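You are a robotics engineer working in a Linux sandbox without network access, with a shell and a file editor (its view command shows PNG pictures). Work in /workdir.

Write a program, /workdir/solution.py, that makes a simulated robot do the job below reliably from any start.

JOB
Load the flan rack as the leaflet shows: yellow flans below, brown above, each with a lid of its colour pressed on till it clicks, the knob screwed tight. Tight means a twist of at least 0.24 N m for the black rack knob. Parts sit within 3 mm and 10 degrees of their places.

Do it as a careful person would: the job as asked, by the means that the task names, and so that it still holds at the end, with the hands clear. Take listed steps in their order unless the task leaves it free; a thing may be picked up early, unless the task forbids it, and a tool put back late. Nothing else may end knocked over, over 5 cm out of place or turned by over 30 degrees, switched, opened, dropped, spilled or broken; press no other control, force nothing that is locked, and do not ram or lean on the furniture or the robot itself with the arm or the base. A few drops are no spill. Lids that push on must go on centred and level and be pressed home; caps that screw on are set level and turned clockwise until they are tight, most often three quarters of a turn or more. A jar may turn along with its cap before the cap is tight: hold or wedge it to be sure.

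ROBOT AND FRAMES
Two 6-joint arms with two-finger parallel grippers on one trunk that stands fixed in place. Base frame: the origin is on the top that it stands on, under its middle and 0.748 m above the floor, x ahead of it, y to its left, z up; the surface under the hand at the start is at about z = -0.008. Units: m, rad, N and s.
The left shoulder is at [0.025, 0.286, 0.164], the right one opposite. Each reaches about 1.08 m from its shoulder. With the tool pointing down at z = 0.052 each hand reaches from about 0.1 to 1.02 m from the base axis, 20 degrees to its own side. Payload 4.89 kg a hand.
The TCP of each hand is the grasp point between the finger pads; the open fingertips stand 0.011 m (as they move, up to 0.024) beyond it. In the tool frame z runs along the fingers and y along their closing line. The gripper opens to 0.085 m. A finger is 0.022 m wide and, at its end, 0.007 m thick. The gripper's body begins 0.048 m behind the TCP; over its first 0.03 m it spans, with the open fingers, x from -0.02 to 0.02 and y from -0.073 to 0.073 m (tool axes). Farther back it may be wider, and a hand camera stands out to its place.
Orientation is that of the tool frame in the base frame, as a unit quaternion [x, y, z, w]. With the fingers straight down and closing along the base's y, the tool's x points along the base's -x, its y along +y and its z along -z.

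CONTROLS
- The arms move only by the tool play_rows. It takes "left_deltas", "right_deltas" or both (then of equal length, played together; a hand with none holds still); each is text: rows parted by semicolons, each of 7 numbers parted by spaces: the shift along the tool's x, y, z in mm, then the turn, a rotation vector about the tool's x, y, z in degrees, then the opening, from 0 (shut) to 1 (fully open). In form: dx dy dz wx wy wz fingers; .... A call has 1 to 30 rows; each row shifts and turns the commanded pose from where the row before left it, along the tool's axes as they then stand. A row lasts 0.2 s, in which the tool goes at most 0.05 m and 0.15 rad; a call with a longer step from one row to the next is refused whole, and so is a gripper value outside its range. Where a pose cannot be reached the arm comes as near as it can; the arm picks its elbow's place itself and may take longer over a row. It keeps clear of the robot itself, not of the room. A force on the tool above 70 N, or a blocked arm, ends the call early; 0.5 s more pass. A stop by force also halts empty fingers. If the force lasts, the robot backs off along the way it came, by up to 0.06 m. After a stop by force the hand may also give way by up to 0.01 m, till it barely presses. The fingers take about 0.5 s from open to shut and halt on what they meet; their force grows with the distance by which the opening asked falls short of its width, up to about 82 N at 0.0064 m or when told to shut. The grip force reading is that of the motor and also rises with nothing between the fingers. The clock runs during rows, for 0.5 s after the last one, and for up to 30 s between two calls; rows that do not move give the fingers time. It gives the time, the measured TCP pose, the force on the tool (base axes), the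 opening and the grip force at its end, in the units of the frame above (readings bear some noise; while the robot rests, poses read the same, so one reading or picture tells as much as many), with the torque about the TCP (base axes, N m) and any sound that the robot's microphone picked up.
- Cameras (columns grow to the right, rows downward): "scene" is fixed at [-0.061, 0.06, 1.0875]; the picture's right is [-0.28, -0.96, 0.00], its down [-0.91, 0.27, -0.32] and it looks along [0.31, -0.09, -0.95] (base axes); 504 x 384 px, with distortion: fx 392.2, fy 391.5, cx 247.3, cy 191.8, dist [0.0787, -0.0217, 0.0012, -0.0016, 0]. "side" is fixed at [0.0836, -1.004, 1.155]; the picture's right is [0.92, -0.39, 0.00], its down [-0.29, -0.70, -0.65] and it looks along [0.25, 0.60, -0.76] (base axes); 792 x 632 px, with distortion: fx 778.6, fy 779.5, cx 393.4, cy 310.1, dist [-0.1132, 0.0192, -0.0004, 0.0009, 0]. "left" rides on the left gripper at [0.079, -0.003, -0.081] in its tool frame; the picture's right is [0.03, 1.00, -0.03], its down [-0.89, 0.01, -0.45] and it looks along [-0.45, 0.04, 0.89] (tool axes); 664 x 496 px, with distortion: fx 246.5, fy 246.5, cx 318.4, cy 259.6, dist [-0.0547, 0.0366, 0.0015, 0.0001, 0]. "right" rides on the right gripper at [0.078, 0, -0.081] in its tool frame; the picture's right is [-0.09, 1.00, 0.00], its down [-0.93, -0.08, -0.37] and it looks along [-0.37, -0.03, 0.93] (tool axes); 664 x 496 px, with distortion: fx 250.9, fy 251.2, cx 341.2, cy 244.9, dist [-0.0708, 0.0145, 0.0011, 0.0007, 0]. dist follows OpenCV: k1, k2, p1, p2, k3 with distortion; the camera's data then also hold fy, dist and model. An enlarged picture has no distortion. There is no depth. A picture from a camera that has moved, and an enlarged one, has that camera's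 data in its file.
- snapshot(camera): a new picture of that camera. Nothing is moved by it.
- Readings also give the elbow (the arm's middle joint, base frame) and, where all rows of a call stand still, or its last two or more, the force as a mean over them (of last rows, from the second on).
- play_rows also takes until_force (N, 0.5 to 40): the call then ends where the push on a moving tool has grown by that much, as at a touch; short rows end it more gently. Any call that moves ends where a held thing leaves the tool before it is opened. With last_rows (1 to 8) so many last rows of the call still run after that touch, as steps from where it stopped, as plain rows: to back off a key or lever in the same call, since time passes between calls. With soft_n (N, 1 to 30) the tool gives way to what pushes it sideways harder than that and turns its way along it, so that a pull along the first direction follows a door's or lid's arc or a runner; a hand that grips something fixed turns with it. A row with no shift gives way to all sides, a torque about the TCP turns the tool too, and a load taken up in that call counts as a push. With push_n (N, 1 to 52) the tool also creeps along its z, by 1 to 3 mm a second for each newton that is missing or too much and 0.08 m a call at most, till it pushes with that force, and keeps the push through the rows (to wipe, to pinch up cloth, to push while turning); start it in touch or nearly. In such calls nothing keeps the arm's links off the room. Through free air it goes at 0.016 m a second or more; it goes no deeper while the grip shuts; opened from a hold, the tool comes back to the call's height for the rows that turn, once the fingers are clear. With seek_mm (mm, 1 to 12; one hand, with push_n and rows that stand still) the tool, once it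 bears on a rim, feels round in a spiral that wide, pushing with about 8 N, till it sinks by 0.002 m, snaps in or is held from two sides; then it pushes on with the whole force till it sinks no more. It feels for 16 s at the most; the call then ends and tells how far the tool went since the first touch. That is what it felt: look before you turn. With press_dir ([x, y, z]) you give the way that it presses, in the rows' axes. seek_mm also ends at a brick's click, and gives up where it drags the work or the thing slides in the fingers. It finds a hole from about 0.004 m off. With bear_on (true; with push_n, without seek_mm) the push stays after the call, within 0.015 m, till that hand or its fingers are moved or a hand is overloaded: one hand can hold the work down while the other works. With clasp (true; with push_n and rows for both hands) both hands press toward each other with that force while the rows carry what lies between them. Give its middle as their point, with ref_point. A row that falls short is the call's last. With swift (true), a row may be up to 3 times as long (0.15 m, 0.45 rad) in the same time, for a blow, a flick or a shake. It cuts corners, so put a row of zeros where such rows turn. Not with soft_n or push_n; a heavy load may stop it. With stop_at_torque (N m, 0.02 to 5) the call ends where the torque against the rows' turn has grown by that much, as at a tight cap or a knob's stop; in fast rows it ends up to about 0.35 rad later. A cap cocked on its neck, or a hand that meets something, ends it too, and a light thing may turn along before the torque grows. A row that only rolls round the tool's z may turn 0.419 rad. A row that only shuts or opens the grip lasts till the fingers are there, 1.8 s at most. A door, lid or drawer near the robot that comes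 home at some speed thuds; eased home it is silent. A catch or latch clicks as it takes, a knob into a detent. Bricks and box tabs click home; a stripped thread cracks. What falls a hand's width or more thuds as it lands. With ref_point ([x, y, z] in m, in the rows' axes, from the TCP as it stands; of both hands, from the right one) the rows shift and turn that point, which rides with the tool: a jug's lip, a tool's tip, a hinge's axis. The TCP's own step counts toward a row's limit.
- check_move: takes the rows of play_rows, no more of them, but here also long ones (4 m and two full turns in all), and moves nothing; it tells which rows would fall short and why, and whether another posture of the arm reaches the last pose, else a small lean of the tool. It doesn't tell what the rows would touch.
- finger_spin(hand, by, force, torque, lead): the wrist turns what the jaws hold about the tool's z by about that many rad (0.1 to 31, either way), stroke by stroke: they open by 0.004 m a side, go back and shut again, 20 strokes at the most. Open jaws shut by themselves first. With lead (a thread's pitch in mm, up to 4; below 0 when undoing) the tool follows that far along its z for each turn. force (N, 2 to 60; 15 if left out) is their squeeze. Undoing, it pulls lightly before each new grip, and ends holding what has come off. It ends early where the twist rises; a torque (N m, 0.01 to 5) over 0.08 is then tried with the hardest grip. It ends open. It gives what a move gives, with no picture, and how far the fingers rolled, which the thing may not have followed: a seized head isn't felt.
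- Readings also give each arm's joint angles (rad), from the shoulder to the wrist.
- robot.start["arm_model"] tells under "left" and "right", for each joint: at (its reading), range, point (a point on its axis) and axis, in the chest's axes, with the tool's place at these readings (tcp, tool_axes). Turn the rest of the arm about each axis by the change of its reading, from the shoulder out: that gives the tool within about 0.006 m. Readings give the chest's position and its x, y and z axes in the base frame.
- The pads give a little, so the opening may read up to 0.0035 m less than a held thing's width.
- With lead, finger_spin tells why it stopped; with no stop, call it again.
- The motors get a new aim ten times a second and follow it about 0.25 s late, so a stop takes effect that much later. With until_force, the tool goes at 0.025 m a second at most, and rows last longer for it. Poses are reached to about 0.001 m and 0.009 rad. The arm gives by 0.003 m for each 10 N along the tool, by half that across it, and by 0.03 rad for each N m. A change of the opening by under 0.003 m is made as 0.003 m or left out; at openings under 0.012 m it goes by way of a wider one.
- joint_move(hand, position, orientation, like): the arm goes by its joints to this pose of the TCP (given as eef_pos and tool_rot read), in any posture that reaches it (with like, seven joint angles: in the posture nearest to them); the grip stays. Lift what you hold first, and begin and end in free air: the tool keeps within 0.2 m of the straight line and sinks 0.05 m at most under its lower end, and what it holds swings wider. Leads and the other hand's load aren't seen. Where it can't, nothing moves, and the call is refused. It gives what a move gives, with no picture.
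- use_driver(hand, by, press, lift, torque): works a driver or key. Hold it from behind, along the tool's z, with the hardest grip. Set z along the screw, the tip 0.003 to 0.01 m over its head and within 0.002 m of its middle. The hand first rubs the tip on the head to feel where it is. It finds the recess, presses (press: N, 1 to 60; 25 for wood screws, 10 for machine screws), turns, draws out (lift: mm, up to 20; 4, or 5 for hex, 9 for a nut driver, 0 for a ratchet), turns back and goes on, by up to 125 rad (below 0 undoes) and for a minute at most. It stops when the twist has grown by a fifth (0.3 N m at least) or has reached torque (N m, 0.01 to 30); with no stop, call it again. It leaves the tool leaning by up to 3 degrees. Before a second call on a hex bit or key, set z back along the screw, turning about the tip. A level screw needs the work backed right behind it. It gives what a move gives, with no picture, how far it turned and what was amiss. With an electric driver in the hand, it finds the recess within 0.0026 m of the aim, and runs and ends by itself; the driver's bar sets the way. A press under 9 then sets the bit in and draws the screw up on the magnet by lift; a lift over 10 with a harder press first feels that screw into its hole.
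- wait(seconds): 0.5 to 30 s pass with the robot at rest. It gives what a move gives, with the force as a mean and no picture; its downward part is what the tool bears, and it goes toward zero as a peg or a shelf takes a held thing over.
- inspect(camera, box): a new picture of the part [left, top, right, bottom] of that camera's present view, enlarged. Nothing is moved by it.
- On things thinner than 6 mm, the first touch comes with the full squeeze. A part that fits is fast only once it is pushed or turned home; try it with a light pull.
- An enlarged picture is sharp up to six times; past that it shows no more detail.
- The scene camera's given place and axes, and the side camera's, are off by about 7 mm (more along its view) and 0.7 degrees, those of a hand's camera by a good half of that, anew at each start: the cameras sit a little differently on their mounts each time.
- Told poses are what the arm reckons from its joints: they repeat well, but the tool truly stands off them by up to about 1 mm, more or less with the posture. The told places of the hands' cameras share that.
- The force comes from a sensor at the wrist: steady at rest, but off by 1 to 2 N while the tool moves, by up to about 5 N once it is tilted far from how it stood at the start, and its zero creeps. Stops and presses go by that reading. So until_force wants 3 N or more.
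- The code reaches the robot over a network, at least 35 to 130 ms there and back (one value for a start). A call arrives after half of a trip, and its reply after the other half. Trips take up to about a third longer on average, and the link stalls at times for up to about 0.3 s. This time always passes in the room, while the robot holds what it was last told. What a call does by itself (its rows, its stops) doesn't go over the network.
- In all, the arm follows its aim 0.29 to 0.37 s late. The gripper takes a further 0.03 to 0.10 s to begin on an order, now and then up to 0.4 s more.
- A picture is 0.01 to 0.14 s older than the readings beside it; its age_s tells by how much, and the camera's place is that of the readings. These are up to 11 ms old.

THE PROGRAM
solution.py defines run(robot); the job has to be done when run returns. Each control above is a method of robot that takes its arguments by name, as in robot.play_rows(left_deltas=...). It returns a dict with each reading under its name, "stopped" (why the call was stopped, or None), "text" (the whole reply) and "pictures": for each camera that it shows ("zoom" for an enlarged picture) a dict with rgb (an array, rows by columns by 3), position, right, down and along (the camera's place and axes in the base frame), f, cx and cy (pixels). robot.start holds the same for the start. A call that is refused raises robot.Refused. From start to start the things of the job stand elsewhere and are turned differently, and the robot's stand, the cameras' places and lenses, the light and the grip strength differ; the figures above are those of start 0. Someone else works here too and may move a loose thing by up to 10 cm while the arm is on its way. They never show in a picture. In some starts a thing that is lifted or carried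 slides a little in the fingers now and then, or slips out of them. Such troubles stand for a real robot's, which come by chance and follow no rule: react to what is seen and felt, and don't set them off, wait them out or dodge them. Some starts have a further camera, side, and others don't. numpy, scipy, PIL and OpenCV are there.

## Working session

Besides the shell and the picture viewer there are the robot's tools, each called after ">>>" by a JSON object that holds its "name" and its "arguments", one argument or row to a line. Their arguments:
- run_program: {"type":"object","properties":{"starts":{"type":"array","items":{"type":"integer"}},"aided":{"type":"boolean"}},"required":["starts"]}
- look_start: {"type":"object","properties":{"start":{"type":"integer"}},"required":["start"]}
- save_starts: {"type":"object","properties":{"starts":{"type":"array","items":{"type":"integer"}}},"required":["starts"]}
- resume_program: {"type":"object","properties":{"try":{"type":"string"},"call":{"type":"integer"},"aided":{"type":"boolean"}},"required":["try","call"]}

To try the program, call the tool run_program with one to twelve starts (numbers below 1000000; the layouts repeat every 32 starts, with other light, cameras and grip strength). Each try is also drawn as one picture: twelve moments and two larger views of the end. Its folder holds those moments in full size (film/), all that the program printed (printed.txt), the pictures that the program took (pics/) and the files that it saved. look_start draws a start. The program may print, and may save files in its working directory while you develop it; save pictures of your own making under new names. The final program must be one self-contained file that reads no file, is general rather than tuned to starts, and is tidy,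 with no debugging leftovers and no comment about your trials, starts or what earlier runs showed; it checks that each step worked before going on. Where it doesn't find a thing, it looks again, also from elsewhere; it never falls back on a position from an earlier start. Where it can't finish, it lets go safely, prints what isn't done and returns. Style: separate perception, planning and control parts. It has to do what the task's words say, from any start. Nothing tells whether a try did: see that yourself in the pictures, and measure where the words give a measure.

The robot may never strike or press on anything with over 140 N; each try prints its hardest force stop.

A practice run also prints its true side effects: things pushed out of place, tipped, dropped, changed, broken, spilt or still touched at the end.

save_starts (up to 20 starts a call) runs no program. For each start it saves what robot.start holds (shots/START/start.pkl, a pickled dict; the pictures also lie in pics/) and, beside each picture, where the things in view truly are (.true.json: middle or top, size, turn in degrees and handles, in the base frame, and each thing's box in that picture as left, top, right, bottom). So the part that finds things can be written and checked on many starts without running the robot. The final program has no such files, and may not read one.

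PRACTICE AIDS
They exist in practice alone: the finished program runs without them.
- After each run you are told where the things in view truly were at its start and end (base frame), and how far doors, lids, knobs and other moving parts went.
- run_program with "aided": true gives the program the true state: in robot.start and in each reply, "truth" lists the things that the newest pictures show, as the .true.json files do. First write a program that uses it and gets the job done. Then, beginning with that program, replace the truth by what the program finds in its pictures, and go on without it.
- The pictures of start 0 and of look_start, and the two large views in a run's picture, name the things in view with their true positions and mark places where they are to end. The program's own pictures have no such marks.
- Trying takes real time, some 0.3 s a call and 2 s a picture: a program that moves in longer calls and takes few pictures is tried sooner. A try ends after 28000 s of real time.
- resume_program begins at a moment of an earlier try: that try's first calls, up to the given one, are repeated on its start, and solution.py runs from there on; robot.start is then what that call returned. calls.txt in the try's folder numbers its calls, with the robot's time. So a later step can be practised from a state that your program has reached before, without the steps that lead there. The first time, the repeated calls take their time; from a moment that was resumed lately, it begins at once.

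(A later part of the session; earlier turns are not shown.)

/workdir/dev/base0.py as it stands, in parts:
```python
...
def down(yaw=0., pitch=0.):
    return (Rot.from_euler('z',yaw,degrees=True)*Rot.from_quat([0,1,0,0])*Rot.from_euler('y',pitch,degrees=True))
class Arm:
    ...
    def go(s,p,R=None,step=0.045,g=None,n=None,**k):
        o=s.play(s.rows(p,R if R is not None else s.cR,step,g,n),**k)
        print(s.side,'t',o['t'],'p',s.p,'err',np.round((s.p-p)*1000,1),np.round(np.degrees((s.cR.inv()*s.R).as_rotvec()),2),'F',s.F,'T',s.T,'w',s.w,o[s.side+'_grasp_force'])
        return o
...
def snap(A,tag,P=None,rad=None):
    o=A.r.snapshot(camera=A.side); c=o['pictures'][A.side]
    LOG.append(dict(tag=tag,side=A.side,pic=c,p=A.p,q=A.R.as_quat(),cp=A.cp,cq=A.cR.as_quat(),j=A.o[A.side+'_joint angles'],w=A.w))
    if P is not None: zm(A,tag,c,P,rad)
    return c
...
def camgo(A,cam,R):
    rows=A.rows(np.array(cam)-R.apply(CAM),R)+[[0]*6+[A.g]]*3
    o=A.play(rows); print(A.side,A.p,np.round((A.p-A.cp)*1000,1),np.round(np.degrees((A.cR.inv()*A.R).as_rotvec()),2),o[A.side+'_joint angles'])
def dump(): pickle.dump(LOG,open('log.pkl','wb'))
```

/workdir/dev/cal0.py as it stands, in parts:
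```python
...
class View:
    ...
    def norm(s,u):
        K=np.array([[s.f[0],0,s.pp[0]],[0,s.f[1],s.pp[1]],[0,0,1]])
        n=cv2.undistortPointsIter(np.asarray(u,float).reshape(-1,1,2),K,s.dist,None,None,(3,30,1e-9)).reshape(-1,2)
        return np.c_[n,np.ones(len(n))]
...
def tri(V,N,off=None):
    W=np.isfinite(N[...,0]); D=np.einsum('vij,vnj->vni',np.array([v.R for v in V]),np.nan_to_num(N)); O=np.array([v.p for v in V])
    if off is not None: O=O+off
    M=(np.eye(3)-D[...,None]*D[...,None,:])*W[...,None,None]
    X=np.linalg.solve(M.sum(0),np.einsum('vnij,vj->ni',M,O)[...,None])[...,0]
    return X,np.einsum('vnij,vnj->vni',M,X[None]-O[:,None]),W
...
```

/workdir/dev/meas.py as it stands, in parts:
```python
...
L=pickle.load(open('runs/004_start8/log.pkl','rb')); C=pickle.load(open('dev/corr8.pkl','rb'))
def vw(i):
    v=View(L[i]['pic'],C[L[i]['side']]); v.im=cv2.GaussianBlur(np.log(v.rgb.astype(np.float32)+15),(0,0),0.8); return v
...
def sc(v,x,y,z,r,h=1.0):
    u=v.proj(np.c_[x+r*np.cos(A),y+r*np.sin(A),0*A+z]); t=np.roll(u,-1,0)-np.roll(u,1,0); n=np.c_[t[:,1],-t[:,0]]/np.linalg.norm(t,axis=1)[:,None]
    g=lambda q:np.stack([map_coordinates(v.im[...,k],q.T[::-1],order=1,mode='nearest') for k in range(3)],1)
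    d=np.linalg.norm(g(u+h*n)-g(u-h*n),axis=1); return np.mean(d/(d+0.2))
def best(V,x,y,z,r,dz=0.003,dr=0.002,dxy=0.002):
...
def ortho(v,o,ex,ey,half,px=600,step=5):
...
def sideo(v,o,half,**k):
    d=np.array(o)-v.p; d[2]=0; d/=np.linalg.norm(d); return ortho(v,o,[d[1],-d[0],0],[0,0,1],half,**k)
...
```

View /workdir/dev/m.png

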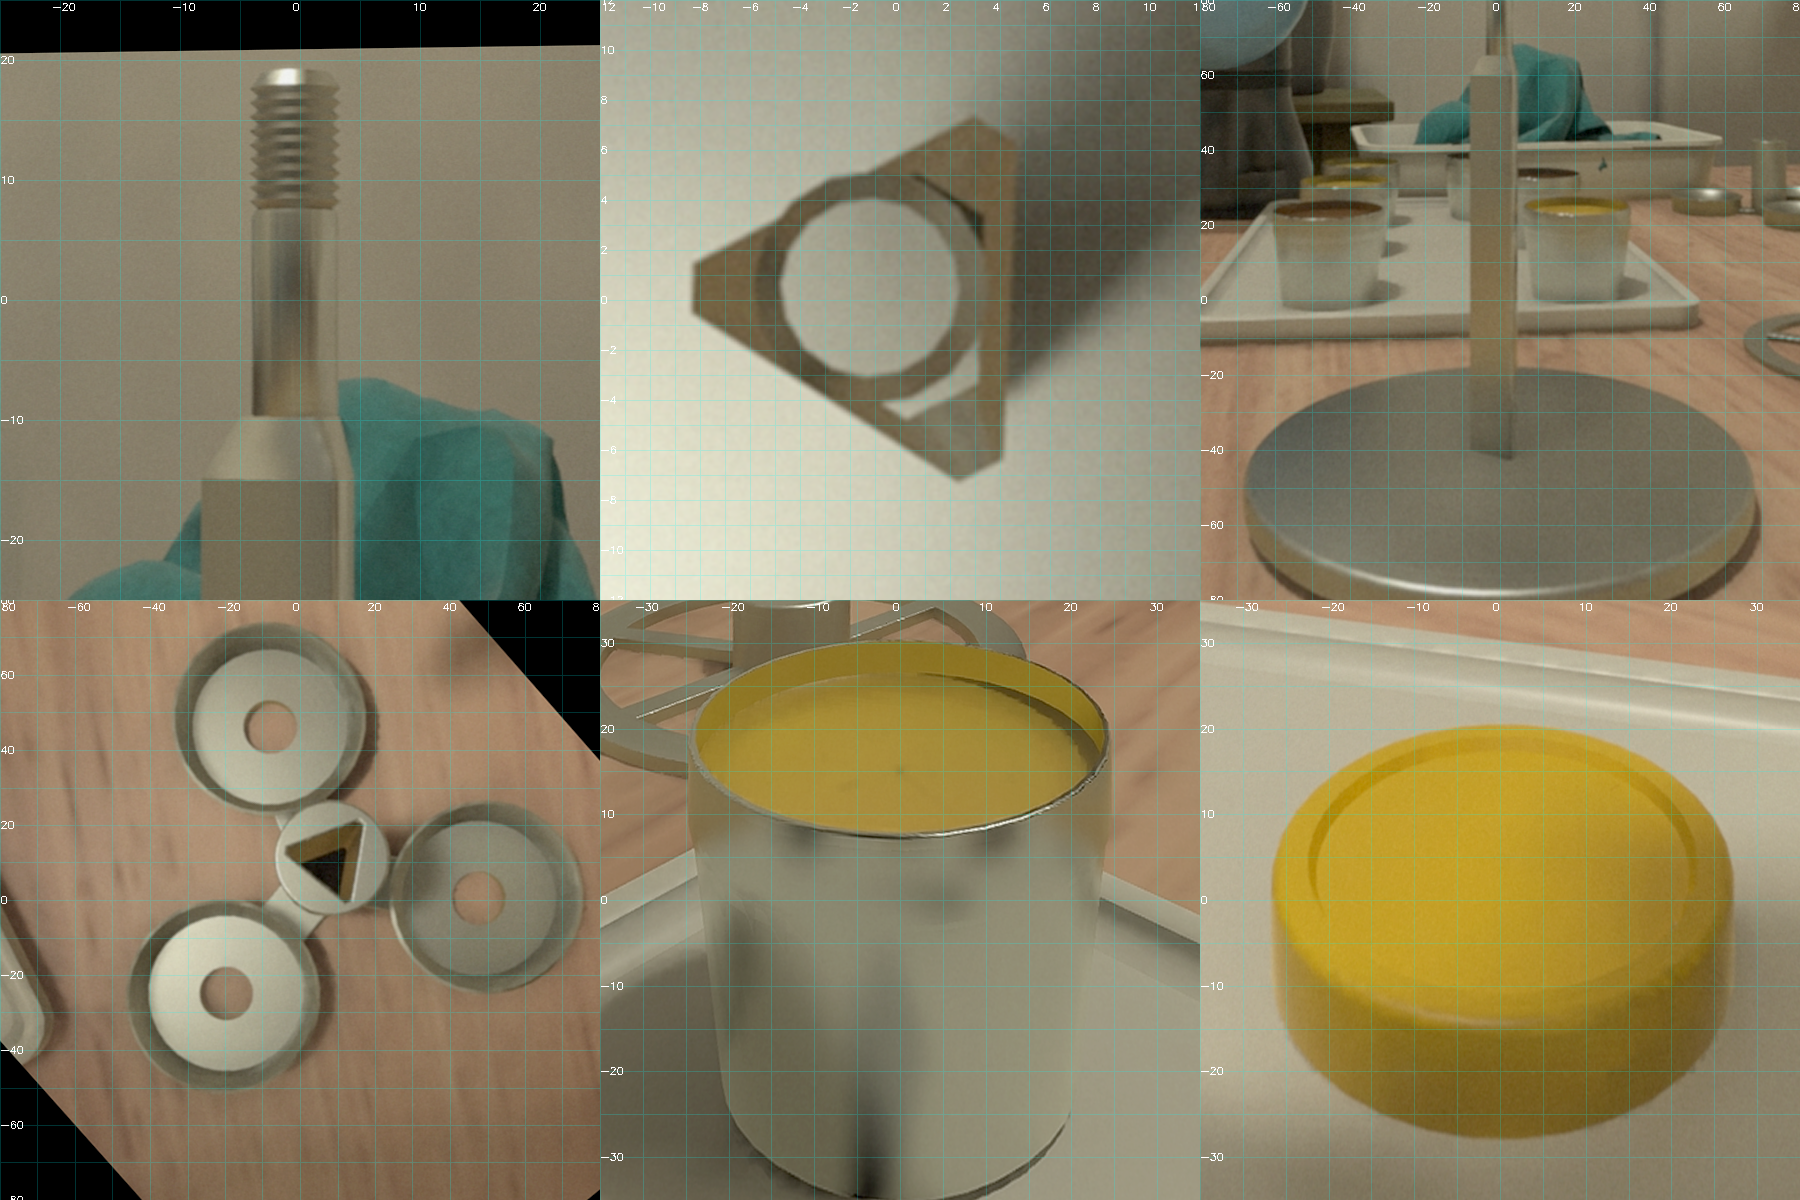

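```bash
cd /workdir; cat > dev/meas2.py <<'E'
from meas import *
def peaks(V,x,y,rs,zs,n=8):
    S=np.array([[np.mean([sc(v,x,y,z,r) for v in V]) for r in rs] for z in zs]); m=(S==maximum_filter(S,5))
    print('  ',[(round(S[i,j],2).item(),round(rs[j]*1e3,1).item(),round(zs[i]*1e3,1).item()) for i,j in sorted(np.argwhere(m),key=lambda a:-S[tuple(a)])[:n]])
V=[vw(i) for i in (30,32,34)]; P=[]
for c in ((-8,46),(48,1),(-19,-24)):
    P.append(best(V,.582+c[0]/1e3,-.321+c[1]/1e3,.002,.0075,0.001,0.0005,0.003))
P=np.array(P); m=P.mean(0); print(m,np.linalg.norm((P-m)[:,:2],axis=1)*1e3,np.degrees(np.arctan2(*(P-m)[:,1::-1].T)))
for p in P: peaks(V,p[0],p[1],np.arange(.018,.028,.0002),np.arange(-.002,.016,.0003))
peaks(V,m[0],m[1],np.arange(.009,.014,.0002),np.arange(.048,.056,.0003),3)
print('flan'); peaks([vw(i) for i in (62,64,66)],.3224,.1185,np.arange(.02,.026,.0001),np.arange(.038,.048,.0003),5)
print('lid'); peaks([vw(i) for i in (36,38,40)],.4073,-.2705,np.arange(.02,.029,.0002),np.arange(.003,.018,.0003),6)
print('foot'); peaks([vw(i) for i in (15,21,24,27)],.2898,-.0578,np.arange(.062,.068,.0002),np.arange(-.002,.012,.0003),4)
def tool(i): return L[i]['p'],Rot.from_quat(L[i]['q'])
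Rr=Rot.from_quat([0,1,0,0])*Rot.from_rotvec([1.95,2.52,-.11],degrees=True); pr=np.array([.4291,-.1912,.2463])
R2=Rot.from_euler('z',90,degrees=True)*Rot.from_quat([0,1,0,0])*Rot.from_rotvec([-2.27,2.11,-.1],degrees=True)
ims=[ortho(vw(82),pr+Rr.apply([0,0,-.06]),Rr.apply([1,0,0]),Rr.apply([0,0,-1]),.11,step=10),ortho(vw(84),pr+R2.apply([0,0,-.06]),R2.apply([0,1,0]),R2.apply([0,0,-1]),.11,step=10)]
import json
c=json.load(open('runs/003_start8/pics/014_zoom.json')); c['rgb']=cv2.imread('runs/003_start8/pics/014_zoom.png')[:,:,::-1].copy(); v=View(c)
d=v.R@v.norm([[411,445]])[0]; k=v.p-d*v.p[2]/d[2]; print(k)
ims.append(sideo(v,k,.05))
cv2.imwrite('dev/m.png',np.hstack(ims))
E
cd /workdir; PYTHONPATH=dev python3 dev/meas2.py
```

```text
Traceback (most recent call last):
  File "/workdir/dev/meas2.py", line 1, in <module>
    from meas import *
  File "/workdir/dev/meas.py", line 2, in <module>
    from cal0 import *
  File "/workdir/dev/cal0.py", line 1, in <module>
    import numpy as np, cv2, pickle, sys, time
ModuleNotFoundError: No module named 'cv2'
```

View /workdir/dev/m.png

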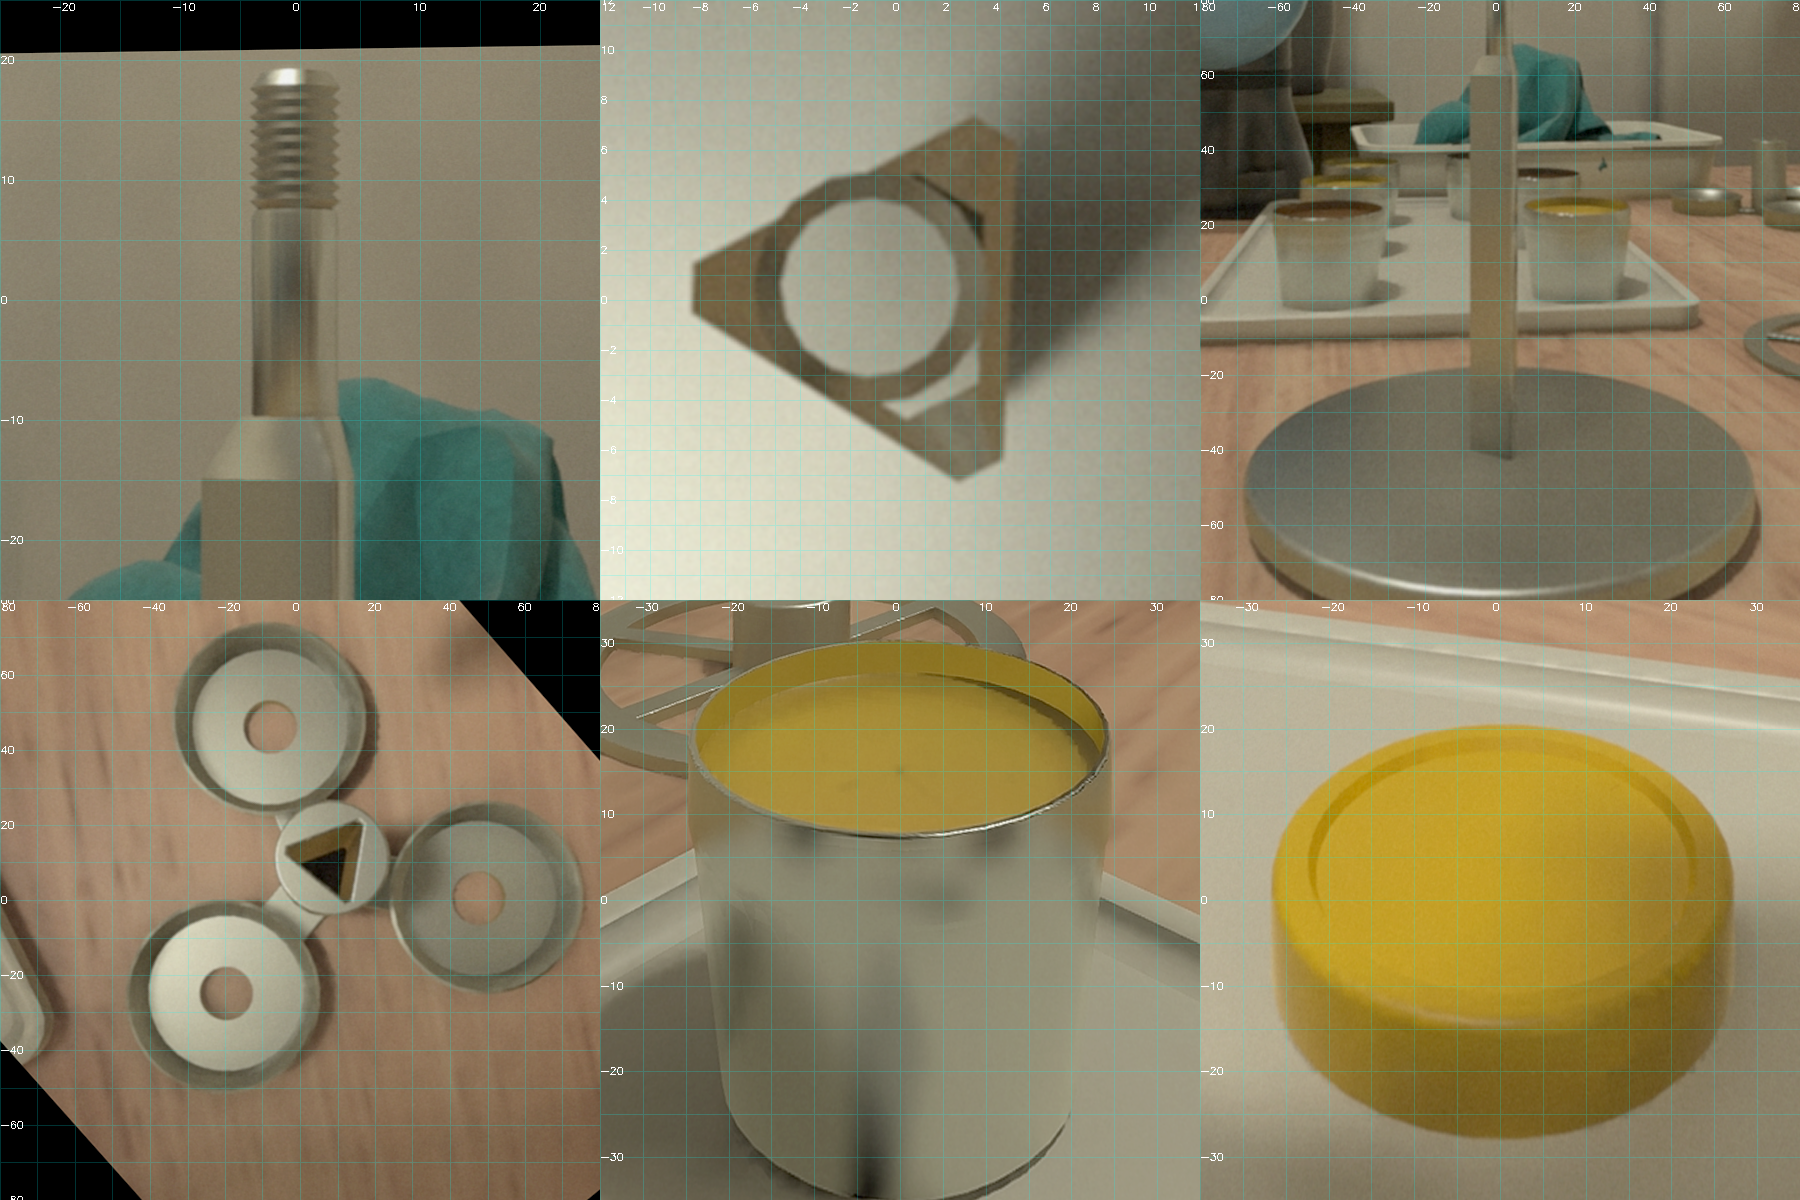

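```bash
cd /workdir; rm dev/m.png; python3 dev/meas2.py
```

```text
    [   0.6  573.6 -272.9    2.8    7.4]
    [   0.49  574.1  -272.5    -0.4     6.6 ]
    [   0.57  631.4  -320.3     2.8     7.4 ]
    [   0.57  631.3  -320.3     2.8     7.4 ]
    [   0.61  561.6  -346.7     2.9     7.4 ]
[ 0.589 -0.313  0.003  0.007] [43.188 43.106 43.116] [ 110.701   -9.346 -129.227]
   [(0.5600000023841858, 25.6, 10.6), (0.550000011920929, 24.8, 11.5), (0.5400000214576721, 21.2, 3.1), (0.4000000059604645, 21.8, 7.6), (0.3799999952316284, 24.4, -0.5), (0.3700000047683716, 22.2, 9.7), (0.36000001430511475, 23.0, -1.7), (0.3499999940395355, 23.0, 10.6)]
   [(0.47999998927116394, 25.8, 10.6), (0.44999998807907104, 24.8, 11.5), (0.44999998807907104, 21.2, 2.8), (0.4099999964237213, 24.6, 9.7), (0.3799999952316284, 20.6, 5.8), (0.3799999952316284, 21.4, 7.6), (0.3700000047683716, 20.8, 7.0), (0.3400000035762787, 24.4, -0.5)]
   [(0.5699999928474426, 24.8, 11.8), (0.5400000214576721, 21.2, 3.1), (0.5199999809265137, 25.8, 10.9), (0.41999998688697815, 22.6, -2.0), (0.3700000047683716, 25.8, 4.6), (0.3199999928474426, 24.6, 0.1), (0.3100000023841858, 21.6, 14.2), (0.3100000023841858, 21.6, 12.1)]
   [(0.5299999713897705, 11.6, 51.3), (0.3799999952316284, 12.0, 48.0), (0.36000001430511475, 11.4, 55.5)]
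flan
   [(0.7099999785423279, 23.5, 45.8), (0.49000000953674316, 24.3, 40.7), (0.4399999976158142, 23.5, 41.6), (0.41999998688697815, 24.9, 40.1), (0.33000001311302185, 21.7, 42.5)]
lid
   [(0.5799999833106995, 26.4, 15.3), (0.5, 22.4, 16.2), (0.49000000953674316, 21.6, 14.7), (0.4399999976158142, 25.4, 16.2), (0.4300000071525574, 21.4, 17.1), (0.4099999964237213, 22.2, 17.7)]
foot
   [(0.550000011920929, 65.0, 9.7), (0.4099999964237213, 66.2, 4.0), (0.28999999165534973, 68.0, 7.6), (0.14000000059604645, 62.0, 7.6)]
[ 0.427 -0.062  0.   ]
```

View /workdir/dev/m.png

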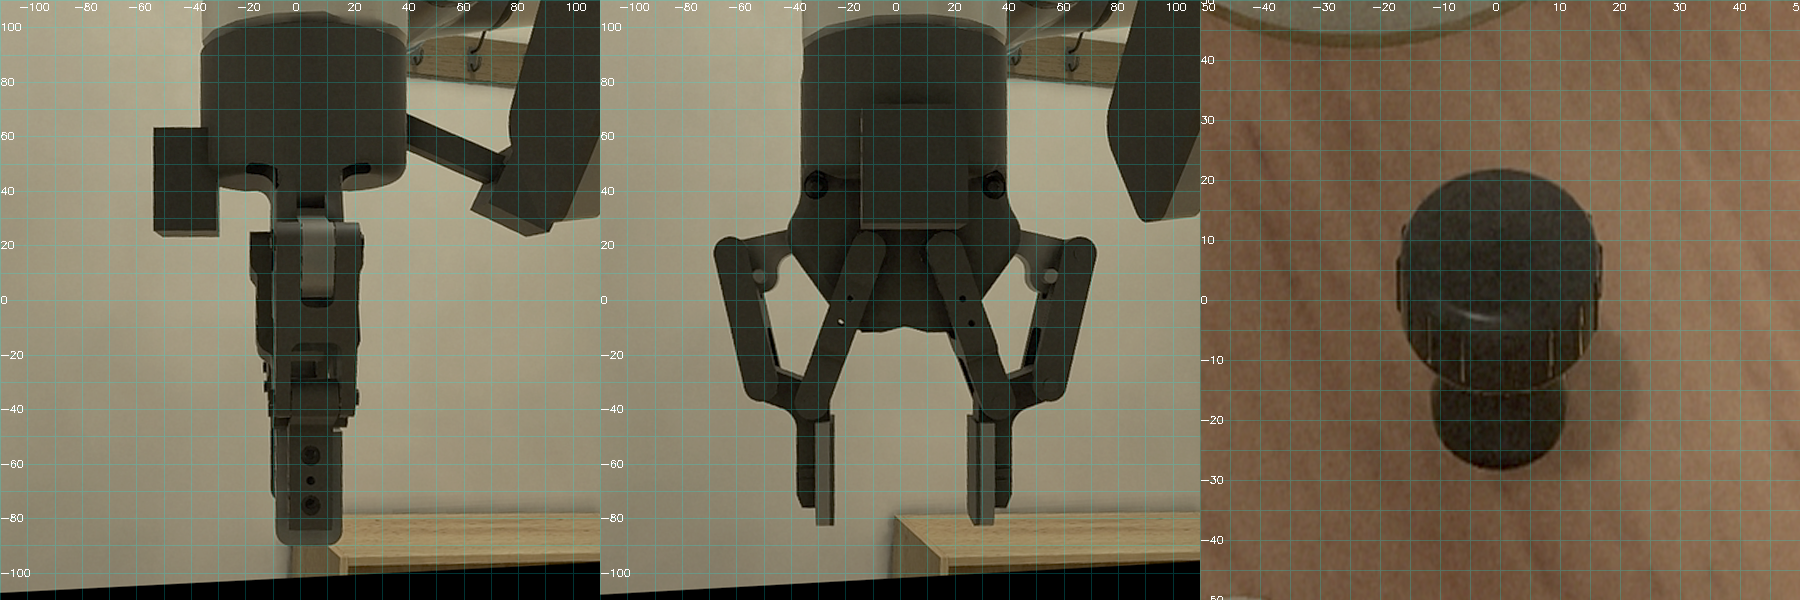

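```bash
cd /workdir; cat > dev/meas3.py <<'E'
from meas import *
V=[vw(i) for i,e in enumerate(L) if e['tag'].startswith(('cal','foot')) and not e['tag'].endswith('_z')]
d=pickle.load(open('shots/8/start.pkl','rb')); V+=[View(d['pictures'][s],C[s]) for s in ('left','right')]
S=cv2.SIFT_create(contrastThreshold=0.02); K=[S.detectAndCompute(v.rgb,None) for v in V]; P=[]
for i in range(len(V)):
  for j in range(i):
    m=[a for a,b in cv2.BFMatcher().knnMatch(K[i][1],K[j][1],k=2) if a.distance<0.75*b.distance]
    if len(m)<3 or np.linalg.norm(V[i].p-V[j].p)<0.08: continue
    N=np.array([V[i].norm([K[i][0][a.queryIdx].pt for a in m]),V[j].norm([K[j][0][a.trainIdx].pt for a in m])]); N/=np.linalg.norm(N,axis=2,keepdims=True)
    try: X,r,W=tri([V[i],V[j]],N)
    except Exception: continue
    P+=list(X[(np.linalg.norm(r,axis=2).max(0)<4e-4)&(np.linalg.norm(N[0]-N[1],axis=1)>0.02)])
P=np.array(P); print(len(P))
im=ortho(View(d['pictures']['scene']),[.35,0,0],[0,-1,0],[1,0,0],.7,px=900,step=50)
im2=ortho(View(d['pictures']['scene']),[.35,0.45,0.085],[0,-1,0],[1,0,0],.2,px=450,step=20)
im3=np.zeros((450,450,3),np.uint8)
for m in range(0,10): cv2.line(im3,(m*50,0),(m*50,450),(60,60,60)); cv2.line(im3,(0,m*50),(450,m*50),(60,60,60))
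for p in P:
    if 0.02<p[2]<0.5: cv2.circle(im,(int((-p[1]/.7+1)*450),int((1-(p[0]-.35)/.7)*450)),1,cv2.applyColorMap(np.uint8([[min(255,p[2]*800)]]),cv2.COLORMAP_JET)[0,0].tolist(),-1)
    a=np.radians(12); x=p[0]*np.cos(a)+p[1]*np.sin(a)
    if abs(p).max()<2: cv2.circle(im3,(int(x*500),int(400-p[2]*1000)),1,(0,255,0) if p[1]>0.37 else (0,0,255) if p[1]<-0.42 else (255,255,255),-1)
s=cv2.resize(d['pictures']['side']['rgb'][:,:,::-1],(450,450)); s2=cv2.resize(L[57]['pic']['rgb'][:,:,::-1],(450,450))
cv2.imwrite('dev/m.png',np.hstack([im,np.vstack([im2,im3]),np.vstack([s,s2])]))
E
python3 dev/meas3.py
```

```text
2901
```

View /workdir/dev/m.png

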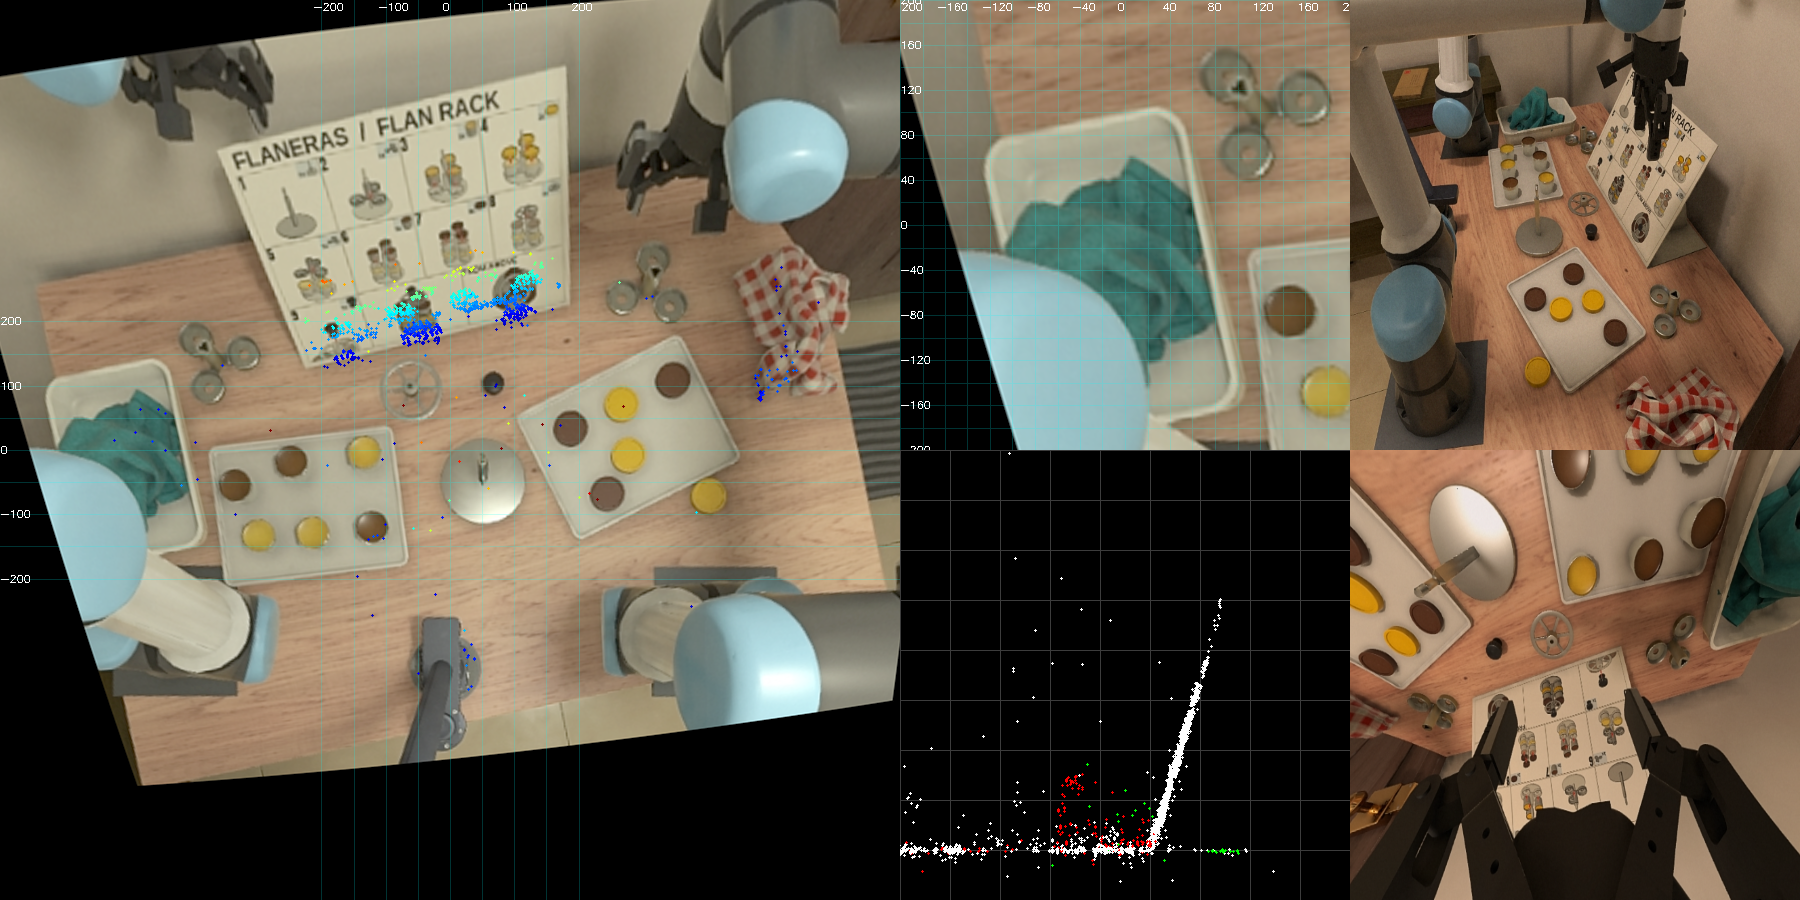

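```bash
cd /workdir; cat > src/a_geometry.py <<'E'
"""Loads the flan rack: two tiers of lidded flans, the spoked guard and the knob."""

from dataclasses import dataclass, field
from itertools import product

import cv2
import numpy as np
from scipy.optimize import least_squares
from scipy.spatial.transform import Rotation

MM = 1e-3
DEG = np.pi / 180
UP = np.array([0.0, 0.0, 1.0])
THIRDS = np.array([0, 120, 240]) * DEG


class Setback(Exception):
    """A step did not work out."""


# ======================================================================================
# Geometry: poses, and the shapes of the hand and of the things
# ======================================================================================

def turn(vector):
    return Rotation.from_rotvec(vector).as_matrix()


def turn_vector(matrix):
    return Rotation.from_matrix(matrix).as_rotvec()


def heading(angle):
    return np.stack([np.cos(angle), np.sin(angle), np.zeros_like(angle)], -1)


def unit(vectors):
    return vectors / np.maximum(np.linalg.norm(vectors, axis=-1, keepdims=True), 1e-12)


def wrap(angle, period=2 * np.pi):
    return (angle + period / 2) % period - period / 2


class Pose:
    """A position p and a rotation matrix R."""

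    def __init__(self, p=(0, 0, 0), R=None):
        self.p = np.array(p, float)
        self.R = np.eye(3) if R is None else np.array(R, float)

    @staticmethod
    def upright(p, yaw=0.0):
        return Pose(p, turn(UP * yaw))

    def __matmul__(self, other):
        return Pose(self.p + self.R @ other.p, self.R @ other.R)

    def inverse(self):
        return Pose(-self.p @ self.R, self.R.T)

    def outward(self, points):
        return np.asarray(points) @ self.R.T + self.p

    def inward(self, points):
        return (np.asarray(points) - self.p) @ self.R

    def shifted(self, by):
        return Pose(self.p + by, self.R)

    def raised(self, by):
        return self.shifted(UP * by)

    def turned(self, vector, about):
        R = turn(vector)
        return Pose(about + R @ (self.p - about), R @ self.R)

    def gap(self, other):
        """Distance and angle to another pose."""
        return np.linalg.norm(other.p - self.p), np.linalg.norm(turn_vector(self.R.T @ other.R))

    def levelled(self):
        """The pose with its z axis set upright by the shortest turn."""
        return self.turned(unit(np.cross(self.R[:, 2], UP)) * self.lean, self.p)

    @property
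    def yaw(self):
        return np.arctan2(self.R[1, 0] - self.R[0, 1], self.R[0, 0] + self.R[1, 1])

    @property
    def lean(self):
        return np.arccos(np.clip(self.R[2, 2], -1, 1))


def hand_rotation(yaw, tilt=0.0):
    """Fingers down, the camera facing along yaw; a tilt leans the wrist that way."""
    return turn(UP * yaw) @ np.diag([-1.0, 1.0, -1.0]) @ turn([0, tilt, 0])


FULL_OPENING = 85 * MM
PAD_HALF_WIDTH = 11 * MM


def tip_reach(opening):
    """How far the fingertips stand beyond the TCP."""
    return np.sqrt((57.15 * MM) ** 2 - (opening / 2 - 5 * MM) ** 2) - 32.4 * MM


def hand_boxes(opening):
    """Low and high corners of boxes round the hand, in the tool frame; the camera's are last."""
    y, tip = opening / 2 / MM, tip_reach(opening) / MM
    finger = [((-11, y, tip - 38), (11, y + 7, tip)),
              ((-11, y, tip - 46), (11, y + 14, tip - 6)),
              ((-20, y + 1, -85), (20, min(y + 36, 73), tip - 39))]
    mirrored = [((a[0], -b[1], a[2]), (b[0], -a[1], b[2])) for a, b in finger]
    body = [((-20, -73, -102), (20, 73, -48)), ((-38, -38, -160), (38, 38, -102)),
            ((-56, -19, -124), (-31, 19, -84)),
            ((38, -8, -130), (70, 8, -106)), ((60, -20, -118), (98, 20, -80))]
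    return np.array(finger + mirrored + body) * MM


ALL_ROUND, NEAR_SIDE, FAR_SIDE = 0, 1, -1


def circle(radius, z, side=ALL_ROUND, at=(0, 0, 0), spacing=2.0):
    """Edge samples in mm: rows of point, tangent and the way the edge must face to be seen."""
    angle = np.linspace(0, 2 * np.pi, max(16, int(2 * np.pi * radius / spacing)), endpoint=False)
    out = heading(angle)
    return np.hstack([at + out * radius + UP * z, np.cross(UP, out), out * side])


def line(start, end, facing=(0, 0, 0), spacing=2.0):
    start, end = np.array(start, float), np.array(end, float)
    count = max(2, int(np.linalg.norm(end - start) / spacing))
    points = start + (np.arange(count)[:, None] + 0.5) / count * (end - start)
    return np.hstack([points, np.tile([*unit(end - start), *facing], (count, 1))])


def rectangle(length, width, z, corner):
    a, b = length / 2, width / 2
    return [edge for k in (-1, 1) for edge in (line((corner - a, k * b, z), (a - corner, k * b, z), spacing=4),
                                               line((k * a, corner - b, z), (k * a, b - corner, z), spacing=4))]


class Shape:
    """Visible edges and solid upright cylinders (x, y, radius, bottom, top), given in mm."""

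    def __init__(self, edges, solids=(), period=0.0):
        rows = np.vstack(edges)
        self.points, self.tangents, self.facing = rows[:, :3] * MM, rows[:, 3:6], rows[:, 6:]
        self.solids = np.array(solids, float).reshape(-1, 5) * MM
        self.period = period


CUP_CIRCLE = 44.0
FOOT_TOP, POST_SHOULDER, POST_TOP = 10.6, 113.0, 148.0
CUP_FLOOR, CUP_RIM, TIER_HEIGHT = 3.5, 12.4, 53.8
FLAN_HEIGHT, LID_HEIGHT, LID_OVERLAP = 41.3, 11.5, 8.0
GUARD_HEIGHT, KNOB_HEIGHT = 17.3, 30.0
CUPS = heading(THIRDS) * CUP_CIRCLE


def post_edges():
    """The three-sided post, a flat toward each cup, and the end of its stud."""
    edges = [circle(2.9, POST_TOP - 0.3)]
    for out in heading(THIRDS):
        a, b = (out * 4.65 + np.cross(UP, out) * k * 6.6 for k in (-1, 1))
        edges.append(line(a + UP * POST_SHOULDER, b + UP * POST_SHOULDER, spacing=0.7))
        edges += [line(c + UP * (FOOT_TOP + 4), c + UP * POST_SHOULDER, unit(c), 4.0) for c in (a, b)]
    return edges


def spoke_edges():
    return [line(out * 15 + side + UP * 3, out * 39 + side + UP * 3)
            for out in heading(np.arange(6) * 60 * DEG) for side in (np.cross(UP, out) * k * 2.5 for k in (-1, 1))]


SHAPES = {
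    "foot": Shape([circle(66.4, FOOT_TOP), circle(67.5, 4.6, NEAR_SIDE)], [(0, 0, 67, 4.6, FOOT_TOP)]),
    "post": Shape(post_edges(), [(0, 0, 7, FOOT_TOP, POST_SHOULDER), (0, 0, 3.8, POST_SHOULDER, POST_TOP)],
                  120 * DEG),
    "tier": Shape([circle(11.9, TIER_HEIGHT - 0.7, spacing=1.0)]
                  + [edge for at in CUPS for edge in (
                      circle(7.5, CUP_FLOOR, at=at, spacing=1.0), circle(21.6, CUP_FLOOR, FAR_SIDE, at),
                      circle(25.3, CUP_RIM, at=at), circle(26.2, CUP_RIM - 0.9, at=at))],
                  [(0, 0, 12, 0, TIER_HEIGHT)] + [(x, y, 26.2, 0, CUP_RIM) for x, y, _ in CUPS], 120 * DEG),
    "flan": Shape([circle(24.0, FLAN_HEIGHT, spacing=1.0), circle(20.5, 0.5, NEAR_SIDE, spacing=3.0)],
                  [(0, 0, 21, 0, 16), (0, 0, 23, 16, 32), (0, 0, 25, 32, FLAN_HEIGHT)]),
    "lid": Shape([circle(27.0, LID_HEIGHT - 1, FAR_SIDE, spacing=1.0), circle(27.7, 0.3, NEAR_SIDE, spacing=1.0),
                  circle(22.9, LID_HEIGHT), circle(22.0, LID_HEIGHT - 1.6, FAR_SIDE)],
                 [(0, 0, 27.7, 0, LID_HEIGHT)]),
    "guard": Shape([circle(49.6, 2.8), circle(40.4, 2.8), circle(12.0, GUARD_HEIGHT, spacing=1.0),
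                    circle(4.35, GUARD_HEIGHT, spacing=0.5)] + spoke_edges(),
                   [(0, 0, 12, 0, GUARD_HEIGHT), (0, 0, 50, 0, 3)], 60 * DEG),
    "knob": Shape([circle(15.5, KNOB_HEIGHT - 0.5, FAR_SIDE, spacing=1.0), circle(16.0, 17, NEAR_SIDE, spacing=1.0)],
                  [(0, 0, 11.5, 0, 17), (0, 0, 16.5, 17, KNOB_HEIGHT)]),
    "tray": Shape(rectangle(290, 210, 12, 15), period=np.pi),
    "basket": Shape(rectangle(275, 185, 70, 30), period=np.pi),
    "leaflet": Shape([line((139 * k, -210, 262 * k), (139 * k, 210, 262 * k), spacing=4) for k in (0, 1)],
                     period=2 * np.pi),
}


@dataclass(eq=False)
class Thing:
    """A thing in the room; its pose is that of the middle of its underside."""
    kind: str
    pose: Pose
    scale: float = 1.0
    colour: str = ""
    score: float = 0.0

    @property
    def shape(self):
        return SHAPES[self.kind]

    @property
    def solids(self):
        return self.shape.solids * self.scale

    @property
    def height(self):
        return self.solids[:, 4].max()

    @property
    def radius(self):
        return (np.hypot(*self.solids[:, :2].T) + self.solids[:, 2]).max()

    @property
    def top(self):
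        return self.pose.outward(UP * self.height)

    def at(self, pose):
        return Thing(self.kind, pose, self.scale, self.colour, self.score)

    def __str__(self):
        return f"{self.colour} {self.kind}".strip()

E
cat src/a_geometry.py dev/base0.py > solution.py; cat >> solution.py <<'E'
def run(robot):
    L=Arm(robot,'left'); R=Arm(robot,'right')
    L.go([0.40,0.42,0.32]); R.go([0.40,-0.42,0.32])
    for A,sg in ((R,1),(L,-1)):
        for i,(x,y,z,yaw,pitch) in enumerate([(0.36,-0.30,0.42,0,15),(0.40,-0.32,0.38,90,20),(0.42,-0.20,0.36,165,10),(0.22,-0.13,0.30,20,-10),(0.34,-0.04,0.36,-80,20)]):
            camgo(A,[x,sg*y,z],down(sg*yaw,pitch)); c=snap(A,'cal%d'%i,[0.33,-sg*0.14,0],0.17)
        A.go([0.40,-0.42*sg,0.32],down(0))
    o=robot.check_move(right_deltas='200 0 300 0 0 0 1; -100 0 0 0 0 0 1'); print(o)
    o=robot.check_move(right_deltas='0 200 100 0 0 100 1'); print(o)
    dump()
E
```

```text
(no output)
```

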